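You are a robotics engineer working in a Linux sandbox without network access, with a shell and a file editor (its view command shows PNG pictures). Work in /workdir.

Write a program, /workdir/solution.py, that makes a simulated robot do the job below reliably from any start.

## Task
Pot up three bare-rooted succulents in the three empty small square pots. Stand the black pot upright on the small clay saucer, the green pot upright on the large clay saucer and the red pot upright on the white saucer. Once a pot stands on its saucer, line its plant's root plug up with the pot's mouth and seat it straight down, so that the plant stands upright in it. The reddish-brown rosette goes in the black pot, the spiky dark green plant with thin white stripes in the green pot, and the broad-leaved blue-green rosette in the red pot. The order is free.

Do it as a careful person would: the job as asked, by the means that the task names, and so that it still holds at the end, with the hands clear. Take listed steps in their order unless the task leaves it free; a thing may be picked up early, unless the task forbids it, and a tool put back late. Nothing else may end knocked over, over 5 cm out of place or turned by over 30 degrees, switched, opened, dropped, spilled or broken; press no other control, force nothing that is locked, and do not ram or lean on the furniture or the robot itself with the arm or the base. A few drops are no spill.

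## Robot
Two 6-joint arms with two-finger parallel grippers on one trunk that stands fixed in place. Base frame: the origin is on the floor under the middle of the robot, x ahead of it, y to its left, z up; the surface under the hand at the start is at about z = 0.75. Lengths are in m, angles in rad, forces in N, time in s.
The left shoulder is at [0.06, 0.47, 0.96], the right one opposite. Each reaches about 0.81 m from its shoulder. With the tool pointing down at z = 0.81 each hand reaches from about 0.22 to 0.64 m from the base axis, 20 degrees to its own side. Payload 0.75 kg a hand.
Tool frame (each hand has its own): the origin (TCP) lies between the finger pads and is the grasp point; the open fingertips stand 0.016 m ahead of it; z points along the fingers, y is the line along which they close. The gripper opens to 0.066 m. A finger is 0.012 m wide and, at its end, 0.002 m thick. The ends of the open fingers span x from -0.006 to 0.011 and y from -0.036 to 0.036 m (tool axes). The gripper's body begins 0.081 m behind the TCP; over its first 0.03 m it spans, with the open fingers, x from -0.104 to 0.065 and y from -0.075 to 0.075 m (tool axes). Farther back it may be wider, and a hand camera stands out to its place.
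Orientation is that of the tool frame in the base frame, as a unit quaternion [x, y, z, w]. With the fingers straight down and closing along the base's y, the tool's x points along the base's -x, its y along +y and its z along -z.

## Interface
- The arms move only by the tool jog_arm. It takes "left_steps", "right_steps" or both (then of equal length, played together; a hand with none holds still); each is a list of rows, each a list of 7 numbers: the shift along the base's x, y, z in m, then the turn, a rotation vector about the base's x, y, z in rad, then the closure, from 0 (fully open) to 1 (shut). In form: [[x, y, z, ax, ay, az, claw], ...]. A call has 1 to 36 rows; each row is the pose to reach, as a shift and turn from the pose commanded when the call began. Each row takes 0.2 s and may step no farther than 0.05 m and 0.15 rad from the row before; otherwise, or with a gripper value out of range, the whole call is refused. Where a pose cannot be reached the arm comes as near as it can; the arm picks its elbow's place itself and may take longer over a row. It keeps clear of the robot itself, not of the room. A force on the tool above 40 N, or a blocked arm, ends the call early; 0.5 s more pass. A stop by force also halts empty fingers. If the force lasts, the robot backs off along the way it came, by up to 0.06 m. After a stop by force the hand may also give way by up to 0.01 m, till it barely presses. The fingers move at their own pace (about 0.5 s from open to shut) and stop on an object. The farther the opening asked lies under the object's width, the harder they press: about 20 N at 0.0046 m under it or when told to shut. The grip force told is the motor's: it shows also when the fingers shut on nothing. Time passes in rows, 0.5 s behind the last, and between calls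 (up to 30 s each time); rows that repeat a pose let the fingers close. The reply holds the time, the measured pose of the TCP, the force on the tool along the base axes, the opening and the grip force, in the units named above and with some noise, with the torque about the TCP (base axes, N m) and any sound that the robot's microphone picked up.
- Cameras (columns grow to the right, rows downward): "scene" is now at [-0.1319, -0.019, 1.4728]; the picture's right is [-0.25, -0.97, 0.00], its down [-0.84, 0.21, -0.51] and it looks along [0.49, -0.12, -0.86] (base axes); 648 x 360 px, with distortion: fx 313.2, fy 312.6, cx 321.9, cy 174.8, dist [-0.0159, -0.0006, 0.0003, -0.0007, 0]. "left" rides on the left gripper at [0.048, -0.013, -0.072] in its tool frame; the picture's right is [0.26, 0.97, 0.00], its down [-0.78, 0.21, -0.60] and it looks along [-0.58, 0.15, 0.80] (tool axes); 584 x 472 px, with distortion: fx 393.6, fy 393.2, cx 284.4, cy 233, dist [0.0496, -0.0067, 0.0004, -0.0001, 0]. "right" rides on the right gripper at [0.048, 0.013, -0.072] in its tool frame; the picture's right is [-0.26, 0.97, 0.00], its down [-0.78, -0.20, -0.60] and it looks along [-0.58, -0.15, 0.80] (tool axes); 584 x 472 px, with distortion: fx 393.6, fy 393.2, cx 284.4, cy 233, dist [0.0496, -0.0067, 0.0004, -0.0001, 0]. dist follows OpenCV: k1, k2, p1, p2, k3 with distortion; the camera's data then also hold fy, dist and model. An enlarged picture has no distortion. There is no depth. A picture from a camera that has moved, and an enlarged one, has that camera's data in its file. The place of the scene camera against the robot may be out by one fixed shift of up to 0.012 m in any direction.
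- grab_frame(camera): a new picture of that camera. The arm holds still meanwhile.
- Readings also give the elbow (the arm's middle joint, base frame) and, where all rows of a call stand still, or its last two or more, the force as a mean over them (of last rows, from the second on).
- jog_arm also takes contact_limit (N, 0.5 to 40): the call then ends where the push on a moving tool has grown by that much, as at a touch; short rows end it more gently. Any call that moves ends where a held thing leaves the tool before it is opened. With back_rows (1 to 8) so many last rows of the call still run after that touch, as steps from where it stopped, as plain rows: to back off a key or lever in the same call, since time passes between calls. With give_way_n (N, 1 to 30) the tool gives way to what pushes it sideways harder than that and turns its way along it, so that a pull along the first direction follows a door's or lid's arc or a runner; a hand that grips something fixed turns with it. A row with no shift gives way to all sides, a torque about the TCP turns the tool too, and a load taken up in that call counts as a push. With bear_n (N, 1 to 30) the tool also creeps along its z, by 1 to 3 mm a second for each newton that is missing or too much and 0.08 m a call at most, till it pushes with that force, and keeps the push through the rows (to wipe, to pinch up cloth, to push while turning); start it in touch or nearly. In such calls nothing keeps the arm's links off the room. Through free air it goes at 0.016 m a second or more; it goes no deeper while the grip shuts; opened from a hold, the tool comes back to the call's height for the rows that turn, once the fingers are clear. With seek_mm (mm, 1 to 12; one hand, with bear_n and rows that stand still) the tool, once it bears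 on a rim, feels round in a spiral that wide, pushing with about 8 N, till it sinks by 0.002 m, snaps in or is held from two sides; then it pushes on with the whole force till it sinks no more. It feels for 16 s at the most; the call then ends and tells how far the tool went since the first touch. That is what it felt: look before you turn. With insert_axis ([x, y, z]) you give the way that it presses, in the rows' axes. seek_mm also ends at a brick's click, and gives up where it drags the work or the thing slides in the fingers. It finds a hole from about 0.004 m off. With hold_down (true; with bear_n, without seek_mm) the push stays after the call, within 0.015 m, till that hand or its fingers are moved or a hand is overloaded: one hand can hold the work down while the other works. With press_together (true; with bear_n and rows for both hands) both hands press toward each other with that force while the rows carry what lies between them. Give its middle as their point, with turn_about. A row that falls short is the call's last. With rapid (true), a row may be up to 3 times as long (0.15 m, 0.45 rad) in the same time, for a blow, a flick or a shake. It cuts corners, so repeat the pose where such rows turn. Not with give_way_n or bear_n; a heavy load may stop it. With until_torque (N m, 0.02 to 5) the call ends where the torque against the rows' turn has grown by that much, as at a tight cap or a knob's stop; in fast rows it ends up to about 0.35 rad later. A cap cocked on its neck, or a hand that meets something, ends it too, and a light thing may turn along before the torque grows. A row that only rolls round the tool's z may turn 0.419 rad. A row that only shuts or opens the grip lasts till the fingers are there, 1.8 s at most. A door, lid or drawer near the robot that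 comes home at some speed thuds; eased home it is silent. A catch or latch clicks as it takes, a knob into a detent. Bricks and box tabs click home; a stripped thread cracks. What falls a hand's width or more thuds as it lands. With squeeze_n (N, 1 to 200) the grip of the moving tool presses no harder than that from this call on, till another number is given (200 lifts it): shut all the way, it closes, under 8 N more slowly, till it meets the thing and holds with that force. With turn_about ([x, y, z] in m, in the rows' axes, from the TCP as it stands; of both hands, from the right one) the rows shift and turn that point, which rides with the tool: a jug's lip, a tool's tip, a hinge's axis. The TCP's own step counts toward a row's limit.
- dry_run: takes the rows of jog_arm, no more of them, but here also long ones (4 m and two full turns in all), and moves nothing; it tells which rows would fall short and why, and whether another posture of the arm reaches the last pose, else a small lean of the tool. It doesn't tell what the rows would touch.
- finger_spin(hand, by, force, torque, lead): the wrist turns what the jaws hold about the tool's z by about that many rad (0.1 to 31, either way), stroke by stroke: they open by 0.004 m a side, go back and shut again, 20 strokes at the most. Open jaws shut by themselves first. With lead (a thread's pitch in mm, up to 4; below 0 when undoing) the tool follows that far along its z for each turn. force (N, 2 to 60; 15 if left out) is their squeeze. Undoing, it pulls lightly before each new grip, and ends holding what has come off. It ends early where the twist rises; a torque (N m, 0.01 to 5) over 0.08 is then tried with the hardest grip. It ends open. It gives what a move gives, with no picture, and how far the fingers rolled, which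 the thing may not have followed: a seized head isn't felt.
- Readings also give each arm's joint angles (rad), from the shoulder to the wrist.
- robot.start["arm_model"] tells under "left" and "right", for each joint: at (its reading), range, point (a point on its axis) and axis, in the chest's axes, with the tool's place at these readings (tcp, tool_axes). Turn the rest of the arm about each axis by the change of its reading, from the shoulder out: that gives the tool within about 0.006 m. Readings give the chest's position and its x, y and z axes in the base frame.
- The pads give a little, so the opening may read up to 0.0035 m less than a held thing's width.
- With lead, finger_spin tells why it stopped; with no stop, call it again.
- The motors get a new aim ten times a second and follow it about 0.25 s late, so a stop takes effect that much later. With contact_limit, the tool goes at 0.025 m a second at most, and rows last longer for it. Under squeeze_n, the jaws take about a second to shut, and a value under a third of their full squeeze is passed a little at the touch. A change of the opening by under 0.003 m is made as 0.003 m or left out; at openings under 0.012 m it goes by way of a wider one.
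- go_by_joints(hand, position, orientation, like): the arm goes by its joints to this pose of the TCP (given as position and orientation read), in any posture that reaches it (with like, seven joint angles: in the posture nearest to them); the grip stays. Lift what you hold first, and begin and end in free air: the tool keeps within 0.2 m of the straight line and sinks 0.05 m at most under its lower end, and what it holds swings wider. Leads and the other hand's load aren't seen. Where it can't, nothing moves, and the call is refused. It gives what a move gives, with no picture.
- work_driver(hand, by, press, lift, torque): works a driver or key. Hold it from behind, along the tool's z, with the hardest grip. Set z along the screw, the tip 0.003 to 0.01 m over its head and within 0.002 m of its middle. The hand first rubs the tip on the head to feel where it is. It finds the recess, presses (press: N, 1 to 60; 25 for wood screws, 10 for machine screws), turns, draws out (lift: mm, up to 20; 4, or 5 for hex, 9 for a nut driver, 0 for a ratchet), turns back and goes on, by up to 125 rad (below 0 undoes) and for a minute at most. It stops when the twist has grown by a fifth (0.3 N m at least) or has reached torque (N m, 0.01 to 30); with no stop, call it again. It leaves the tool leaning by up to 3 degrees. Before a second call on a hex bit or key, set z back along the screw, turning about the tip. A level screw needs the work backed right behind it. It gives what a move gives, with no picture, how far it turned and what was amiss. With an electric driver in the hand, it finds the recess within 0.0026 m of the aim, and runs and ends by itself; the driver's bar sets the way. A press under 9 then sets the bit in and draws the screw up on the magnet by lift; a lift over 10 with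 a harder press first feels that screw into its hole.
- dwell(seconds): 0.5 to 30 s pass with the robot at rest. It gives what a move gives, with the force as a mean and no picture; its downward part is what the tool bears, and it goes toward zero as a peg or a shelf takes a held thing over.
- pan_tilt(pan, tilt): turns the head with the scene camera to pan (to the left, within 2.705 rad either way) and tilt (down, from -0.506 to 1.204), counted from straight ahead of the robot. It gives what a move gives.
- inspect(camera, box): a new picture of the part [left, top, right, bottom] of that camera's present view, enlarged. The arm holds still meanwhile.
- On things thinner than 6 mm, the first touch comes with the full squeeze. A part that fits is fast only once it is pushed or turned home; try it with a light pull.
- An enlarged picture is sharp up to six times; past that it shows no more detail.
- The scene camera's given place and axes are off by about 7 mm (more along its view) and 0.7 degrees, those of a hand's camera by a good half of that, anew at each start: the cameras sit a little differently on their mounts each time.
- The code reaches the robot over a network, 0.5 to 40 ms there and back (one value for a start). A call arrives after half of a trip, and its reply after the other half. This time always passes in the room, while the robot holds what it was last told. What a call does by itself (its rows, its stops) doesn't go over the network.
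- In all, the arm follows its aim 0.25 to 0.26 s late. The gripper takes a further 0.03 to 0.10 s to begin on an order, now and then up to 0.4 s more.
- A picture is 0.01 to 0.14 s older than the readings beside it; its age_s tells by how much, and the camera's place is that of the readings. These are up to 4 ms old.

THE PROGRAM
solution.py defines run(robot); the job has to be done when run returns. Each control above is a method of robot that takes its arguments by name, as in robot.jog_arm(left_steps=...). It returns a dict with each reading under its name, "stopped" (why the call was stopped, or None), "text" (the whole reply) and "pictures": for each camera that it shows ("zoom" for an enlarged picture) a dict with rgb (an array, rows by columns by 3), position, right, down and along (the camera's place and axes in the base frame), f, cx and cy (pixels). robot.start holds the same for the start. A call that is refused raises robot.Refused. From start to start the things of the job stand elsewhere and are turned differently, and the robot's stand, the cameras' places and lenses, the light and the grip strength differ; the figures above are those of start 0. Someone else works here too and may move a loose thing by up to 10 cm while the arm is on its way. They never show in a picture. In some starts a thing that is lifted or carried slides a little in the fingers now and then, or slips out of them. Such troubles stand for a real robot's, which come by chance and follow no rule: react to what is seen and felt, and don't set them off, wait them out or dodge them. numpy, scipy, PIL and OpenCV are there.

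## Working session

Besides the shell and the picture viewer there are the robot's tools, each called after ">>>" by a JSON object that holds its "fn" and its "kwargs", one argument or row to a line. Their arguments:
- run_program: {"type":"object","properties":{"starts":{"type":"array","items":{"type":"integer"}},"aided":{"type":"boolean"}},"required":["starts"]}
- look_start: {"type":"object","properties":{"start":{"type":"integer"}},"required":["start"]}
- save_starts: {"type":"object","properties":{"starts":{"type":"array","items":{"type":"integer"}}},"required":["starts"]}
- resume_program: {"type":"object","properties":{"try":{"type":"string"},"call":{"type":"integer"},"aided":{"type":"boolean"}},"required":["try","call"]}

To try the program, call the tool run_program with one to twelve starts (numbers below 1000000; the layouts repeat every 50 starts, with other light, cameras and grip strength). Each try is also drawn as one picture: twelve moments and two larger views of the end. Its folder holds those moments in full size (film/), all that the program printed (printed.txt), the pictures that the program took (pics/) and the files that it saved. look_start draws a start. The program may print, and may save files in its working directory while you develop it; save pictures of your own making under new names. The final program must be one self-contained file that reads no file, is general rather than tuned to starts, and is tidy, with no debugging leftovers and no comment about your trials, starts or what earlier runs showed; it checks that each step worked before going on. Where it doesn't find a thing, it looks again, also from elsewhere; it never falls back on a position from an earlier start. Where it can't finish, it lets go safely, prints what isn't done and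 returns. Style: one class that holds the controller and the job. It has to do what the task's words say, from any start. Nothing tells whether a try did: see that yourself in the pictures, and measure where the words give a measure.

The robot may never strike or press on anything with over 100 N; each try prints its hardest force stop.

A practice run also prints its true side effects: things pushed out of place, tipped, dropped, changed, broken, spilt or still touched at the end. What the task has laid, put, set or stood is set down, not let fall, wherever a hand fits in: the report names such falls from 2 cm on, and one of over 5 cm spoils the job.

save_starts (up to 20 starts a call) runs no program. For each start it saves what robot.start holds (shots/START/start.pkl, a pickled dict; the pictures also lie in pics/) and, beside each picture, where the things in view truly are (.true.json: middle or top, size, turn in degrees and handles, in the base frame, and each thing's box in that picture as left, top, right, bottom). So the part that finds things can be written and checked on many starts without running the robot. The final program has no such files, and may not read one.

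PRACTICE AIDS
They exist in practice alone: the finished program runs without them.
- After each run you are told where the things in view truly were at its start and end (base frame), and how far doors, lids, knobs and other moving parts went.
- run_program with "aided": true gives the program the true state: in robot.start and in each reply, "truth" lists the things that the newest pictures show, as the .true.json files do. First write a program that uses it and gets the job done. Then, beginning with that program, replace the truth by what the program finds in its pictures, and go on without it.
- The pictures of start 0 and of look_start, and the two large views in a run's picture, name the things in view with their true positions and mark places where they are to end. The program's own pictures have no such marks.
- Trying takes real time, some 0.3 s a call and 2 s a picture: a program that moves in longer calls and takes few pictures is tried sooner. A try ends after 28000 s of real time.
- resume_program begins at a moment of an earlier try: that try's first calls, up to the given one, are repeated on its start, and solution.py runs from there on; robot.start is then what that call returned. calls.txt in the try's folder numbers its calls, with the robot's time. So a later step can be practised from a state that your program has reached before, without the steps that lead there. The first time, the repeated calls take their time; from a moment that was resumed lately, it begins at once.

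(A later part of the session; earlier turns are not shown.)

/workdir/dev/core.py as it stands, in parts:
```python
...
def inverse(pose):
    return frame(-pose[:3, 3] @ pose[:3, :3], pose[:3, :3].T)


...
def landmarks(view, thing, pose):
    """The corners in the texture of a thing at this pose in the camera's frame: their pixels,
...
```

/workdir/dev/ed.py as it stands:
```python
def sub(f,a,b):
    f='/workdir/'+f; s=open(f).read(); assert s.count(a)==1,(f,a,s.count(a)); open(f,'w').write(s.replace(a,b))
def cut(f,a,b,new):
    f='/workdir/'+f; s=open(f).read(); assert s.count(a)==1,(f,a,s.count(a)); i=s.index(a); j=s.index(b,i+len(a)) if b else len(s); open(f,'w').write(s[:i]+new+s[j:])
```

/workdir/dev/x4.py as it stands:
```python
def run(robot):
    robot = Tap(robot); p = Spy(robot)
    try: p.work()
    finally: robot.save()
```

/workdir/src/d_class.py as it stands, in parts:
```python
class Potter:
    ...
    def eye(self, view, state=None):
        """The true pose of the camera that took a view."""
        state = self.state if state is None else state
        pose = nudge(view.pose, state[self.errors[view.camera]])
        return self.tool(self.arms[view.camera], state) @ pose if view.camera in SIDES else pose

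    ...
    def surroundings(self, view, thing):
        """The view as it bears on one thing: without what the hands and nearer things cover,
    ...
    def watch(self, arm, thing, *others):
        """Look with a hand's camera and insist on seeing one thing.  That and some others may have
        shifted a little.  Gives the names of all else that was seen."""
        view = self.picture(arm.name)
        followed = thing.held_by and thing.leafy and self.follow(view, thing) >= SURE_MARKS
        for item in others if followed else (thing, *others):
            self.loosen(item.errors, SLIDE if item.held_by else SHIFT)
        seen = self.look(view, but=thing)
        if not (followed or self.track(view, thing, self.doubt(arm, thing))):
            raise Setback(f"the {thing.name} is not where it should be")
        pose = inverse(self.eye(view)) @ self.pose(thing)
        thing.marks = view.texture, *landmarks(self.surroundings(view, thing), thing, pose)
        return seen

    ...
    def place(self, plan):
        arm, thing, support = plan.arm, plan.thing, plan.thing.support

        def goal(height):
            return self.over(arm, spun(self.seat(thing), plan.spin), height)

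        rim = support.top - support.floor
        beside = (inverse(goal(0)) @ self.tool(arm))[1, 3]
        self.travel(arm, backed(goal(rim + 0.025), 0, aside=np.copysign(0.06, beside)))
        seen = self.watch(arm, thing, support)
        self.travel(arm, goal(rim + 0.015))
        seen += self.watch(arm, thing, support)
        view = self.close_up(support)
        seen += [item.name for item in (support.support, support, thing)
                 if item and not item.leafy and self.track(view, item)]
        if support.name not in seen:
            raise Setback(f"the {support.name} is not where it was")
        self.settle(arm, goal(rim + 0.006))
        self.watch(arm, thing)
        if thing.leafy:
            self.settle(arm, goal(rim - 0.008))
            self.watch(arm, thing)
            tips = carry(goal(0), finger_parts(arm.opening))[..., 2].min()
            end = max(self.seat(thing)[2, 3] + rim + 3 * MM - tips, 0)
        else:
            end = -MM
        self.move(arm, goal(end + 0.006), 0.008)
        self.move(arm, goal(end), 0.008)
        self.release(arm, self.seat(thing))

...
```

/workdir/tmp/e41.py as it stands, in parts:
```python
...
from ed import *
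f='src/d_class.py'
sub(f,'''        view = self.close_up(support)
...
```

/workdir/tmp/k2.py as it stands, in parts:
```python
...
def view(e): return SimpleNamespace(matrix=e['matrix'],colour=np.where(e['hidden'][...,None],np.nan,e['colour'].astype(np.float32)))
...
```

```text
truly, at the start (base frame, m): red houseleek nursery pot middle [0.406, 0.182, 0.779], turned 178.0 degrees; pot saucer top [0.521, 0.194, 0.758], turned -87.0 degrees; zebra haworthia nursery pot middle [0.387, -0.058, 0.779], turned 6.0 degrees; clay saucer top [0.532, 0.017, 0.758], turned -21.0 degrees; blue echeveria nursery pot middle [0.466, -0.332, 0.779], turned -177.0 degrees; saucer top [0.51, -0.2, 0.754], turned -90.0 degrees; red houseleek middle [0.425, 0.337, 0.793], turned -10.0 degrees; pot spare top [0.406, 0.182, 0.753], turned 178.0 degrees; zebra haworthia middle [0.35, 0.055, 0.803], turned 103.0 degrees; pot spare top [0.387, -0.058, 0.753], turned 6.0 degrees; blue echeveria middle [0.359, -0.287, 0.797], turned -170.0 degrees; pot red top [0.466, -0.332, 0.753], turned -177.0 degrees; white saucer middle [0.51, -0.2, 0.761], turned -90.0 degrees; clay saucer middle [0.532, 0.017, 0.764], turned -21.0 degrees; plant saucer middle [0.521, 0.194, 0.76], turned -87.0 degrees; green echeveria middle [0.755, -0.181, 0.801], turned -89.0 degrees
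truly, at the end (base frame, m): red houseleek nursery pot middle [0.406, 0.182, 0.779], turned 178.0 degrees; pot saucer top [0.521, 0.194, 0.758], turned -87.0 degrees; zebra haworthia nursery pot middle [0.387, -0.058, 0.779], turned 6.0 degrees; clay saucer top [0.532, 0.017, 0.758], turned -21.0 degrees; blue echeveria nursery pot middle [0.466, -0.332, 0.779], turned -177.0 degrees; saucer top [0.51, -0.2, 0.754], turned -90.0 degrees; red houseleek middle [0.425, 0.337, 0.793], turned -10.0 degrees; pot spare top [0.406, 0.182, 0.753], turned 178.0 degrees; zebra haworthia middle [0.35, 0.055, 0.803], turned 103.0 degrees; pot spare top [0.387, -0.058, 0.753], turned 6.0 degrees; blue echeveria middle [0.359, -0.287, 0.797], turned -170.0 degrees; pot red top [0.466, -0.332, 0.753], turned -177.0 degrees; white saucer middle [0.51, -0.2, 0.761], turned -90.0 degrees; green echeveria middle [0.755, -0.181, 0.801], turned -89.0 degrees; coral cactus middle [0.778, -0.439, 0.772], turned 33.0 degrees; green echeveria nursery pot middle [0.759, -0.179, 0.779], turned -89.0 degrees
nit__
scipy.spatial._qhull.QhullError: QH6154 Qhull precision error: Initial simplex is flat (facet 1 is coplanar with the interior point)

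While executing:  | qhull i Qt
Options selected for Qhull 2020.2.r 2020/08/31:
  run-id 838624476  incidence  Qtriangulate  _pre-merge  _zero-centrum
  _max-width 0.058  Error-roundoff 2.2e-16  _one-merge 1.6e-15
  _near-inside 7.8e-15  Visible-distance 4.5e-16  U-max-coplanar 4.5e-16
  Width-outside 8.9e-16  _wide-facet 2.7e-15  _maxoutside 1.8e-15

The input to qhull appears to be less than 3 dimensional, or a
computation has overflowed.

Qhull could not construct a clearly convex simplex from points:
- p7(v4):  0.03 -0.042  0.15
- p6(v3): 0.034 -0.042  0.15
- p2(v2):  0.05 -0.0088  0.17
- p10(v1): -0.0083 -0.028  0.15

The center point is coplanar with a facet, or a vertex is coplanar
with a neighboring facet.  The maximum round off error for
computing distances is 2.2e-16.  The center point, facets and distances
to the center point are as follows:

center point  0.02634 -0.03011   0.1546

facet p6 p2 p10 distance=    0
facet p7 p2 p10 distance= -1.4e-17
facet p7 p6 p10 distance= -3.1e-16
facet p7 p6 p2 distance= -9.7e-17

These points either have a maximum or minimum x-coordinate, or
they maximize the determinant for k coordinates.  Trial points
are first selected from points that maximize a coordinate.

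The min and max coordinates for each dimension are:
  0:  -0.008288   0.04958  difference= 0.05786
  1:  -0.04177  0.004679  difference= 0.04645
  2:     0.146    0.1805  difference= 0.03456

If the input should be full dimensional, you have several options that
may determine an initial simplex:
  - use 'QJ'  to joggle the input and make it full dimensional
  - use 'QbB' to scale the points to the unit cube
  - use 'QR0' to randomly rotate the input for different maximum points
  - use 'Qs'  to search all points for the initial simplex
  - use 'En'  to specify a maximum roundoff error less than 2.2e-16.
  - trace execution with 'T3' to see the determinant for each point.

If the input is lower dimensional:
  - use 'QJ' to joggle the input and make it full dimensional
  - use 'Qbk:0Bk:0' to delete coordinate k from the input.  You should
    pick the coordinate with the least range.  The hull will have the
    correct topology.
  - determine the flat containing the points, rotate the points
    into a coordinate plane, and delete the other coordinates.
  - add one or more points to make the input full dimensional.

start 122: the program crashed; ended at 27 s after 29 calls; force stops 0; side effects: none; picture: runs/030_start122/film.png
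truly, at the start (base frame, m): red houseleek nursery pot middle [0.347, 0.167, 0.779], turned 36.0 degrees; pot saucer top [0.511, 0.288, 0.758], turned 121.0 degrees; zebra haworthia nursery pot middle [0.396, -0.044, 0.779], turned -179.0 degrees; clay saucer top [0.512, -0.029, 0.758], turned -1.0 degrees; blue echeveria nursery pot middle [0.352, -0.299, 0.779], turned -45.0 degrees; saucer top [0.563, -0.266, 0.754], turned 159.0 degrees; red houseleek middle [0.376, 0.372, 0.793], turned 142.0 degrees; pot spare top [0.347, 0.167, 0.753], turned 36.0 degrees; zebra haworthia middle [0.379, 0.052, 0.803], turned -5.0 degrees; pot spare top [0.396, -0.044, 0.753], turned -179.0 degrees; blue echeveria middle [0.358, -0.184, 0.797], turned 70.0 degrees; pot red top [0.352, -0.299, 0.753], turned -45.0 degrees; clay saucer middle [0.512, -0.029, 0.764], turned -1.0 degrees; plant saucer middle [0.511, 0.288, 0.76], turned 121.0 degrees; white saucer middle [0.563, -0.266, 0.761], turned 159.0 degrees; metal scoop middle [0.645, 0.25, 0.771], turned 82.0 degrees
truly, at the end (base frame, m): red houseleek nursery pot middle [0.347, 0.167, 0.779], turned 36.0 degrees; pot saucer top [0.511, 0.288, 0.758], turned 121.0 degrees; zebra haworthia nursery pot middle [0.396, -0.044, 0.779], turned -179.0 degrees; clay saucer top [0.512, -0.029, 0.758], turned -1.0 degrees; blue echeveria nursery pot middle [0.352, -0.299, 0.779], turned -45.0 degrees; saucer top [0.563, -0.266, 0.754], turned 159.0 degrees; red houseleek middle [0.376, 0.372, 0.793], turned 142.0 degrees; pot spare top [0.347, 0.167, 0.753], turned 36.0 degrees; zebra haworthia middle [0.379, 0.052, 0.803], turned -5.0 degrees; pot spare top [0.396, -0.044, 0.753], turned -179.0 degrees; blue echeveria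 middle [0.358, -0.184, 0.797], turned 70.0 degrees; pot red top [0.352, -0.299, 0.753], turned -45.0 degrees; plant saucer middle [0.511, 0.288, 0.76], turned 121.0 degrees; clay saucer middle [0.512, -0.029, 0.764], turned -1.0 degrees; metal scoop middle [0.645, 0.25, 0.771], turned 82.0 degrees; white saucer middle [0.563, -0.266, 0.761], turned 159.0 degrees
ll.__init__
scipy.spatial._qhull.QhullError: QH6154 Qhull precision error: Initial simplex is flat (facet 1 is coplanar with the interior point)

While executing:  | qhull i Qt
Options selected for Qhull 2020.2.r 2020/08/31:
  run-id 839800966  incidence  Qtriangulate  _pre-merge  _zero-centrum
  _max-width 0.054  Error-roundoff 2.1e-16  _one-merge 1.5e-15
  _near-inside 7.4e-15  Visible-distance 4.2e-16  U-max-coplanar 4.2e-16
  Width-outside 8.4e-16  _wide-facet 2.5e-15  _maxoutside 1.7e-15

The input to qhull appears to be less than 3 dimensional, or a
computation has overflowed.

Qhull could not construct a clearly convex simplex from points:
- p14(v4): 0.019 0.0084  0.19
- p4(v3): -0.015 -0.032  0.16
- p0(v2): 0.026 -0.022  0.17
- p8(v1): -0.028 0.00037  0.18

The center point is coplanar with a facet, or a vertex is coplanar
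with a neighboring facet.  The maximum round off error for
computing distances is 2.1e-16.  The center point, facets and distances
to the center point are as follows:

center point 0.0006309 -0.01115   0.1736

facet p4 p0 p8 distance=    0
facet p14 p0 p8 distance= 2.8e-17
facet p14 p4 p8 distance= -2.8e-17
facet p14 p4 p0 distance=    0

These points either have a maximum or minimum x-coordinate, or
they maximize the determinant for k coordinates.  Trial points
are first selected from points that maximize a coordinate.

The min and max coordinates for each dimension are:
  0:  -0.02781   0.02626  difference= 0.05407
  1:  -0.03158   0.01012  difference= 0.0417
  2:    0.1567    0.1911  difference= 0.03444

If the input should be full dimensional, you have several options that
may determine an initial simplex:
  - use 'QJ'  to joggle the input and make it full dimensional
  - use 'QbB' to scale the points to the unit cube
  - use 'QR0' to randomly rotate the input for different maximum points
  - use 'Qs'  to search all points for the initial simplex
  - use 'En'  to specify a maximum roundoff error less than 2.1e-16.
  - trace execution with 'T3' to see the determinant for each point.

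If the input is lower dimensional:
  - use 'QJ' to joggle the input and make it full dimensional
  - use 'Qbk:0Bk:0' to delete coordinate k from the input.  You should
    pick the coordinate with the least range.  The hull will have the
    correct topology.
  - determine the flat containing the points, rotate the points
    into a coordinate plane, and delete the other coordinates.
  - add one or more points to make the input full dimensional.

start 127: the program crashed; ended at 22 s after 18 calls; force stops 0; side effects: none; picture: runs/030_start127/film.png
truly, at the start (base frame, m): red houseleek nursery pot middle [0.298, 0.211, 0.779], turned 51.0 degrees; pot saucer top [0.402, 0.255, 0.758], turned 94.0 degrees; zebra haworthia nursery pot middle [0.272, -0.024, 0.779], turned -68.0 degrees; clay saucer top [0.42, -0.006, 0.758], turned -94.0 degrees; blue echeveria nursery pot middle [0.261, -0.352, 0.779], turned -56.0 degrees; saucer top [0.463, -0.274, 0.754], turned -123.0 degrees; red houseleek middle [0.362, 0.411, 0.793], turned -33.0 degrees; pot spare top [0.298, 0.211, 0.753], turned 51.0 degrees; zebra haworthia middle [0.28, 0.088, 0.803], turned -49.0 degrees; blue echeveria middle [0.247, -0.159, 0.797], turned -106.0 degrees; pot red top [0.261, -0.352, 0.753], turned -56.0 degrees; clay saucer middle [0.42, -0.006, 0.764], turned -94.0 degrees; plant saucer middle [0.402, 0.255, 0.76], turned 94.0 degrees; metal scoop middle [0.545, 0.3, 0.771], turned 82.0 degrees; potting mix tub middle [0.625, 0.085, 0.785], turned -90.0 degrees; white saucer middle [0.463, -0.274, 0.761], turned -123.0 degrees
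truly, at the end (base frame, m): red houseleek nursery pot middle [0.298, 0.211, 0.779], turned 51.0 degrees; pot saucer top [0.402, 0.255, 0.758], turned 94.0 degrees; zebra haworthia nursery pot middle [0.272, -0.024, 0.779], turned -68.0 degrees; clay saucer top [0.42, -0.006, 0.758], turned -94.0 degrees; blue echeveria nursery pot middle [0.261, -0.352, 0.779], turned -56.0 degrees; saucer top [0.463, -0.274, 0.754], turned -123.0 degrees; red houseleek middle [0.362, 0.411, 0.793], turned -33.0 degrees; pot spare top [0.298, 0.211, 0.753], turned 51.0 degrees; zebra haworthia middle [0.28, 0.088, 0.803], turned -49.0 degrees; blue echeveria middle [0.247, -0.159, 0.797], turned -106.0 degrees; pot red top [0.261, -0.352, 0.753], turned -56.0 degrees; plant saucer middle [0.402, 0.255, 0.76], turned 94.0 degrees; metal scoop middle [0.545, 0.3, 0.771], turned 82.0 degrees; clay saucer middle [0.42, -0.006, 0.764], turned -94.0 degrees; white saucer middle [0.463, -0.274, 0.761], turned -123.0 degrees; spoon middle [0.622, 0.3, 0.759], turned -84.0 degrees
truly, parts that move: plant mister trigger turns from 0 (shut) to 20 (open) degrees: -0 at the start, -0 to -0 on the way, -0 at the end
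t__
scipy.spatial._qhull.QhullError: QH6154 Qhull precision error: Initial simplex is flat (facet 1 is coplanar with the interior point)

While executing:  | qhull i Qt
Options selected for Qhull 2020.2.r 2020/08/31:
  run-id 840355597  incidence  Qtriangulate  _pre-merge  _zero-centrum
  _max-width 0.057  Error-roundoff 2.1e-16  _one-merge 1.5e-15
  _near-inside 7.5e-15  Visible-distance 4.3e-16  U-max-coplanar 4.3e-16
  Width-outside 8.5e-16  _wide-facet 2.6e-15  _maxoutside 1.7e-15

The input to qhull appears to be less than 3 dimensional, or a
computation has overflowed.

Qhull could not construct a clearly convex simplex from points:
- p2(v4): 0.0068 -0.041  0.14
- p5(v3): -0.034 -0.051  0.13
- p1(v2): 0.0083 -0.039  0.14
- p9(v1): -0.049 -0.018  0.15

The center point is coplanar with a facet, or a vertex is coplanar
with a neighboring facet.  The maximum round off error for
computing distances is 2.1e-16.  The center point, facets and distances
to the center point are as follows:

center point -0.01696 -0.03735   0.1388

facet p5 p1 p9 distance= 1.4e-17
facet p2 p1 p9 distance= -4.2e-17
facet p2 p5 p9 distance= -1.4e-17
facet p2 p5 p1 distance= -8.3e-17

These points either have a maximum or minimum x-coordinate, or
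they maximize the determinant for k coordinates.  Trial points
are first selected from points that maximize a coordinate.

The min and max coordinates for each dimension are:
  0:  -0.04866  0.008261  difference= 0.05692
  1:  -0.05098  -2.225e-308  difference= 0.05098
  2:    0.1284    0.1632  difference= 0.03481

If the input should be full dimensional, you have several options that
may determine an initial simplex:
  - use 'QJ'  to joggle the input and make it full dimensional
  - use 'QbB' to scale the points to the unit cube
  - use 'QR0' to randomly rotate the input for different maximum points
  - use 'Qs'  to search all points for the initial simplex
  - use 'En'  to specify a maximum roundoff error less than 2.1e-16.
  - trace execution with 'T3' to see the determinant for each point.

If the input is lower dimensional:
  - use 'QJ' to joggle the input and make it full dimensional
  - use 'Qbk:0Bk:0' to delete coordinate k from the input.  You should
    pick the coordinate with the least range.  The hull will have the
    correct topology.
  - determine the flat containing the points, rotate the points
    into a coordinate plane, and delete the other coordinates.
  - add one or more points to make the input full dimensional.

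start 128: the program crashed; ended at 30 s after 30 calls; force stops 0; side effects: none; picture: runs/030_start128/film.png
truly, at the start (base frame, m): red houseleek nursery pot middle [0.248, 0.19, 0.779], turned 6.0 degrees; pot saucer top [0.396, 0.291, 0.758], turned 28.0 degrees; zebra haworthia nursery pot middle [0.273, -0.063, 0.779], turned -39.0 degrees; clay saucer top [0.433, 0.033, 0.758], turned -69.0 degrees; blue echeveria nursery pot middle [0.27, -0.349, 0.779], turned 136.0 degrees; saucer top [0.452, -0.212, 0.754], turned -162.0 degrees; red houseleek middle [0.241, 0.411, 0.793], turned 7.0 degrees; pot spare top [0.248, 0.19, 0.753], turned 6.0 degrees; zebra haworthia middle [0.263, 0.107, 0.803], turned 66.0 degrees; blue echeveria middle [0.264, -0.205, 0.797], turned -38.0 degrees; pot red top [0.27, -0.349, 0.753], turned 136.0 degrees; clay saucer middle [0.433, 0.033, 0.764], turned -69.0 degrees; plant saucer middle [0.396, 0.291, 0.76], turned 28.0 degrees; metal scoop middle [0.545, 0.3, 0.771], turned 82.0 degrees; potting mix tub middle [0.625, 0.085, 0.785], turned -90.0 degrees; white saucer middle [0.452, -0.212, 0.761], turned -162.0 degrees
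truly, at the end (base frame, m): red houseleek nursery pot middle [0.248, 0.19, 0.779], turned 6.0 degrees; zebra haworthia nursery pot middle [0.273, -0.063, 0.779], turned -39.0 degrees; clay saucer top [0.433, 0.033, 0.758], turned -69.0 degrees; blue echeveria nursery pot middle [0.27, -0.349, 0.779], turned 136.0 degrees; saucer top [0.452, -0.212, 0.754], turned -162.0 degrees; red houseleek middle [0.241, 0.411, 0.793], turned 7.0 degrees; pot spare top [0.248, 0.19, 0.753], turned 6.0 degrees; zebra haworthia middle [0.263, 0.107, 0.803], turned 66.0 degrees; blue echeveria middle [0.264, -0.205, 0.797], turned -38.0 degrees; pot red top [0.27, -0.349, 0.753], turned 136.0 degrees; plant saucer middle [0.396, 0.291, 0.76], turned 28.0 degrees; clay saucer middle [0.433, 0.033, 0.764], turned -69.0 degrees; metal scoop middle [0.545, 0.3, 0.771], turned 82.0 degrees; white saucer middle [0.452, -0.212, 0.761], turned -162.0 degrees; spoon middle [0.622, 0.3, 0.759], turned -84.0 degrees; potting mix tub middle [0.625, 0.085, 0.785], turned -90.0 degrees
truly, parts that move: plant mister trigger turns from 0 (shut) to 20 (open) degrees: -0 at the start, -0 to -0 on the way, -0 at the end
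_Qhull.__init__
scipy.spatial._qhull.QhullError: QH6154 Qhull precision error: Initial simplex is flat (facet 1 is coplanar with the interior point)

While executing:  | qhull i Qt
Options selected for Qhull 2020.2.r 2020/08/31:
  run-id 838792546  incidence  Qtriangulate  _pre-merge  _zero-centrum
  _max-width 0.057  Error-roundoff 2.1e-16  _one-merge 1.5e-15
  _near-inside 7.5e-15  Visible-distance 4.3e-16  U-max-coplanar 4.3e-16
  Width-outside 8.5e-16  _wide-facet 2.6e-15  _maxoutside 1.7e-15

The input to qhull appears to be less than 3 dimensional, or a
computation has overflowed.

Qhull could not construct a clearly convex simplex from points:
- p3(v4): 0.0058 -0.031  0.15
- p5(v3): -0.032 -0.04  0.14
- p1(v2):  0.01 -0.027  0.15
- p9(v1): -0.047 -0.006  0.17

The center point is coplanar with a facet, or a vertex is coplanar
with a neighboring facet.  The maximum round off error for
computing distances is 2.1e-16.  The center point, facets and distances
to the center point are as follows:

center point -0.01582 -0.02624   0.1505

facet p5 p1 p9 distance=    0
facet p3 p1 p9 distance= 2.8e-17
facet p3 p5 p9 distance= 1.4e-17
facet p3 p5 p1 distance= 8.3e-17

These points either have a maximum or minimum x-coordinate, or
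they maximize the determinant for k coordinates.  Trial points
are first selected from points that maximize a coordinate.

The min and max coordinates for each dimension are:
  0:   -0.0466      0.01  difference= 0.0566
  1:  -0.04041  0.006954  difference= 0.04737
  2:    0.1416     0.173  difference= 0.03146

If the input should be full dimensional, you have several options that
may determine an initial simplex:
  - use 'QJ'  to joggle the input and make it full dimensional
  - use 'QbB' to scale the points to the unit cube
  - use 'QR0' to randomly rotate the input for different maximum points
  - use 'Qs'  to search all points for the initial simplex
  - use 'En'  to specify a maximum roundoff error less than 2.1e-16.
  - trace execution with 'T3' to see the determinant for each point.

If the input is lower dimensional:
  - use 'QJ' to joggle the input and make it full dimensional
  - use 'Qbk:0Bk:0' to delete coordinate k from the input.  You should
    pick the coordinate with the least range.  The hull will have the
    correct topology.
  - determine the flat containing the points, rotate the points
    into a coordinate plane, and delete the other coordinates.
  - add one or more points to make the input full dimensional.

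start 129: the program crashed; ended at 29 s after 28 calls; force stops 0; side effects: none; picture: runs/030_start129/film.png
truly, at the start (base frame, m): red houseleek nursery pot middle [0.299, 0.093, 0.779], turned -88.0 degrees; pot saucer top [0.449, 0.16, 0.758], turned 121.0 degrees; zebra haworthia nursery pot middle [0.323, -0.081, 0.779], turned -101.0 degrees; clay saucer top [0.46, -0.05, 0.758], turned -90.0 degrees; blue echeveria nursery pot middle [0.323, -0.328, 0.779], turned 85.0 degrees; saucer top [0.501, -0.307, 0.754], turned -48.0 degrees; red houseleek middle [0.371, 0.284, 0.793], turned -8.0 degrees; pot spare top [0.299, 0.093, 0.753], turned -88.0 degrees; zebra haworthia middle [0.331, 0.009, 0.803], turned 78.0 degrees; pot spare top [0.323, -0.081, 0.753], turned -101.0 degrees; blue echeveria middle [0.315, -0.192, 0.797], turned -128.0 degrees; pot red top [0.323, -0.328, 0.753], turned 85.0 degrees; plant saucer middle [0.449, 0.16, 0.76], turned 121.0 degrees; clay saucer middle [0.46, -0.05, 0.764], turned -90.0 degrees; white saucer middle [0.501, -0.307, 0.761], turned -48.0 degrees
truly, at the end (base frame, m): red houseleek nursery pot middle [0.299, 0.093, 0.779], turned -88.0 degrees; zebra haworthia nursery pot middle [0.323, -0.081, 0.779], turned -101.0 degrees; clay saucer top [0.46, -0.05, 0.758], turned -90.0 degrees; blue echeveria nursery pot middle [0.323, -0.328, 0.779], turned 85.0 degrees; saucer top [0.501, -0.307, 0.754], turned -48.0 degrees; red houseleek middle [0.371, 0.284, 0.793], turned -8.0 degrees; pot spare top [0.299, 0.093, 0.753], turned -88.0 degrees; zebra haworthia middle [0.331, 0.009, 0.803], turned 78.0 degrees; pot spare top [0.323, -0.081, 0.753], turned -101.0 degrees; blue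 echeveria middle [0.315, -0.192, 0.797], turned -128.0 degrees; pot red top [0.323, -0.328, 0.753], turned 85.0 degrees; plant saucer middle [0.449, 0.16, 0.76], turned 121.0 degrees; clay saucer middle [0.46, -0.05, 0.764], turned -90.0 degrees; metal scoop middle [0.595, 0.25, 0.771], turned 82.0 degrees; white saucer middle [0.501, -0.307, 0.761], turned -48.0 degrees; potting mix tub middle [0.675, 0.035, 0.785], turned -90.0 degrees
__init__
scipy.spatial._qhull.QhullError: QH6154 Qhull precision error: Initial simplex is flat (facet 1 is coplanar with the interior point)

While executing:  | qhull i Qt
Options selected for Qhull 2020.2.r 2020/08/31:
  run-id 838725318  incidence  Qtriangulate  _pre-merge  _zero-centrum
  _max-width 0.055  Error-roundoff 2.1e-16  _one-merge 1.5e-15
  _near-inside 7.3e-15  Visible-distance 4.1e-16  U-max-coplanar 4.1e-16
  Width-outside 8.3e-16  _wide-facet 2.5e-15  _maxoutside 1.7e-15

The input to qhull appears to be less than 3 dimensional, or a
computation has overflowed.

Qhull could not construct a clearly convex simplex from points:
- p13(v4): 0.016 0.005  0.18
- p4(v3): -0.013 -0.04  0.15
- p0(v2): 0.028 -0.027  0.16
- p8(v1): -0.028 -0.0078  0.17

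The center point is coplanar with a facet, or a vertex is coplanar
with a neighboring facet.  The maximum round off error for
computing distances is 2.1e-16.  The center point, facets and distances
to the center point are as follows:

center point 0.0007543 -0.01756   0.1644

facet p4 p0 p8 distance=    0
facet p13 p0 p8 distance= 2.8e-17
facet p13 p4 p8 distance= -2.8e-17
facet p13 p4 p0 distance= -2.8e-17

These points either have a maximum or minimum x-coordinate, or
they maximize the determinant for k coordinates.  Trial points
are first selected from points that maximize a coordinate.

The min and max coordinates for each dimension are:
  0:  -0.02773   0.02769  difference= 0.05542
  1:  -0.04013  0.005029  difference= 0.04516
  2:    0.1483    0.1805  difference= 0.03216

If the input should be full dimensional, you have several options that
may determine an initial simplex:
  - use 'QJ'  to joggle the input and make it full dimensional
  - use 'QbB' to scale the points to the unit cube
  - use 'QR0' to randomly rotate the input for different maximum points
  - use 'Qs'  to search all points for the initial simplex
  - use 'En'  to specify a maximum roundoff error less than 2.1e-16.
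  - trace execution with 'T3' to see the determinant for each point.

If the input is lower dimensional:
  - use 'QJ' to joggle the input and make it full dimensional
  - use 'Qbk:0Bk:0' to delete coordinate k from the input.  You should
    pick the coordinate with the least range.  The hull will have the
    correct topology.
  - determine the flat containing the points, rotate the points
    into a coordinate plane, and delete the other coordinates.
  - add one or more points to make the input full dimensional.
```

```bash
cd /workdir && export OMP_NUM_THREADS=1 && rm -rf runs/030_* && python3 - <<'E'
import sys; sys.path.insert(0,'dev')
from ed import *
sub('src/d_class.py','''        pose = inverse(self.eye(view)) @ self.pose(thing)
        thing.marks = view.texture, *landmarks(self.surroundings(view, thing), thing, pose)
''','''        if thing.leafy:
            pose = inverse(self.eye(view)) @ self.pose(thing)
            thing.marks = view.texture, *landmarks(self.surroundings(view, thing), thing, pose)
''')
E
python3 dev/mk.py dev/x4.py
```

```text
(no output)
```

>>> {"fn": "run_program", "kwargs": {
  "starts": [129],
  "aided": true
}}

```text
start 129: the program ran to its end; ended at 393 s after 207 calls; force stops 0; side effects: none; picture: runs/031_start129/film.png
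truly, at the start (base frame, m): red houseleek nursery pot middle [0.299, 0.093, 0.779], turned -88.0 degrees; pot saucer top [0.449, 0.16, 0.758], turned 121.0 degrees; zebra haworthia nursery pot middle [0.323, -0.081, 0.779], turned -101.0 degrees; clay saucer top [0.46, -0.05, 0.758], turned -90.0 degrees; blue echeveria nursery pot middle [0.323, -0.328, 0.779], turned 85.0 degrees; saucer top [0.501, -0.307, 0.754], turned -48.0 degrees; red houseleek middle [0.371, 0.284, 0.793], turned -8.0 degrees; pot spare top [0.299, 0.093, 0.753], turned -88.0 degrees; zebra haworthia middle [0.331, 0.009, 0.803], turned 78.0 degrees; pot spare top [0.323, -0.081, 0.753], turned -101.0 degrees; blue echeveria middle [0.315, -0.192, 0.797], turned -128.0 degrees; pot red top [0.323, -0.328, 0.753], turned 85.0 degrees; plant saucer middle [0.449, 0.16, 0.76], turned 121.0 degrees; clay saucer middle [0.46, -0.05, 0.764], turned -90.0 degrees; white saucer middle [0.501, -0.307, 0.761], turned -48.0 degrees
truly, at the end (base frame, m): red houseleek nursery pot middle [0.449, 0.16, 0.787], turned -39.0 degrees; pot saucer top [0.449, 0.16, 0.758], turned 121.0 degrees; zebra haworthia nursery pot middle [0.459, -0.049, 0.787], turned -136.0 degrees; clay saucer top [0.46, -0.05, 0.758], turned -90.0 degrees; blue echeveria nursery pot middle [0.501, -0.306, 0.783], turned 21.0 degrees; saucer top [0.501, -0.307, 0.754], turned -48.0 degrees; red houseleek middle [0.45, 0.16, 0.804], turned 52.0 degrees; pot spare top [0.449, 0.16, 0.761], turned -39.0 degrees; zebra haworthia middle [0.457, -0.047, 0.814], turned 134.0 degrees; pot spare top [0.459, -0.049, 0.761], turned -136.0 degrees; blue echeveria middle [0.497, -0.302, 0.804], turned -159.0 degrees; pot red top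 [0.501, -0.306, 0.757], turned 21.0 degrees; white saucer middle [0.501, -0.307, 0.761], turned -48.0 degrees; watering jug middle [0.635, 0.535, 0.822], turned 110.0 degrees; plant saucer middle [0.449, 0.16, 0.76], turned 121.0 degrees; metal scoop middle [0.595, 0.25, 0.771], turned 82.0 degrees
```

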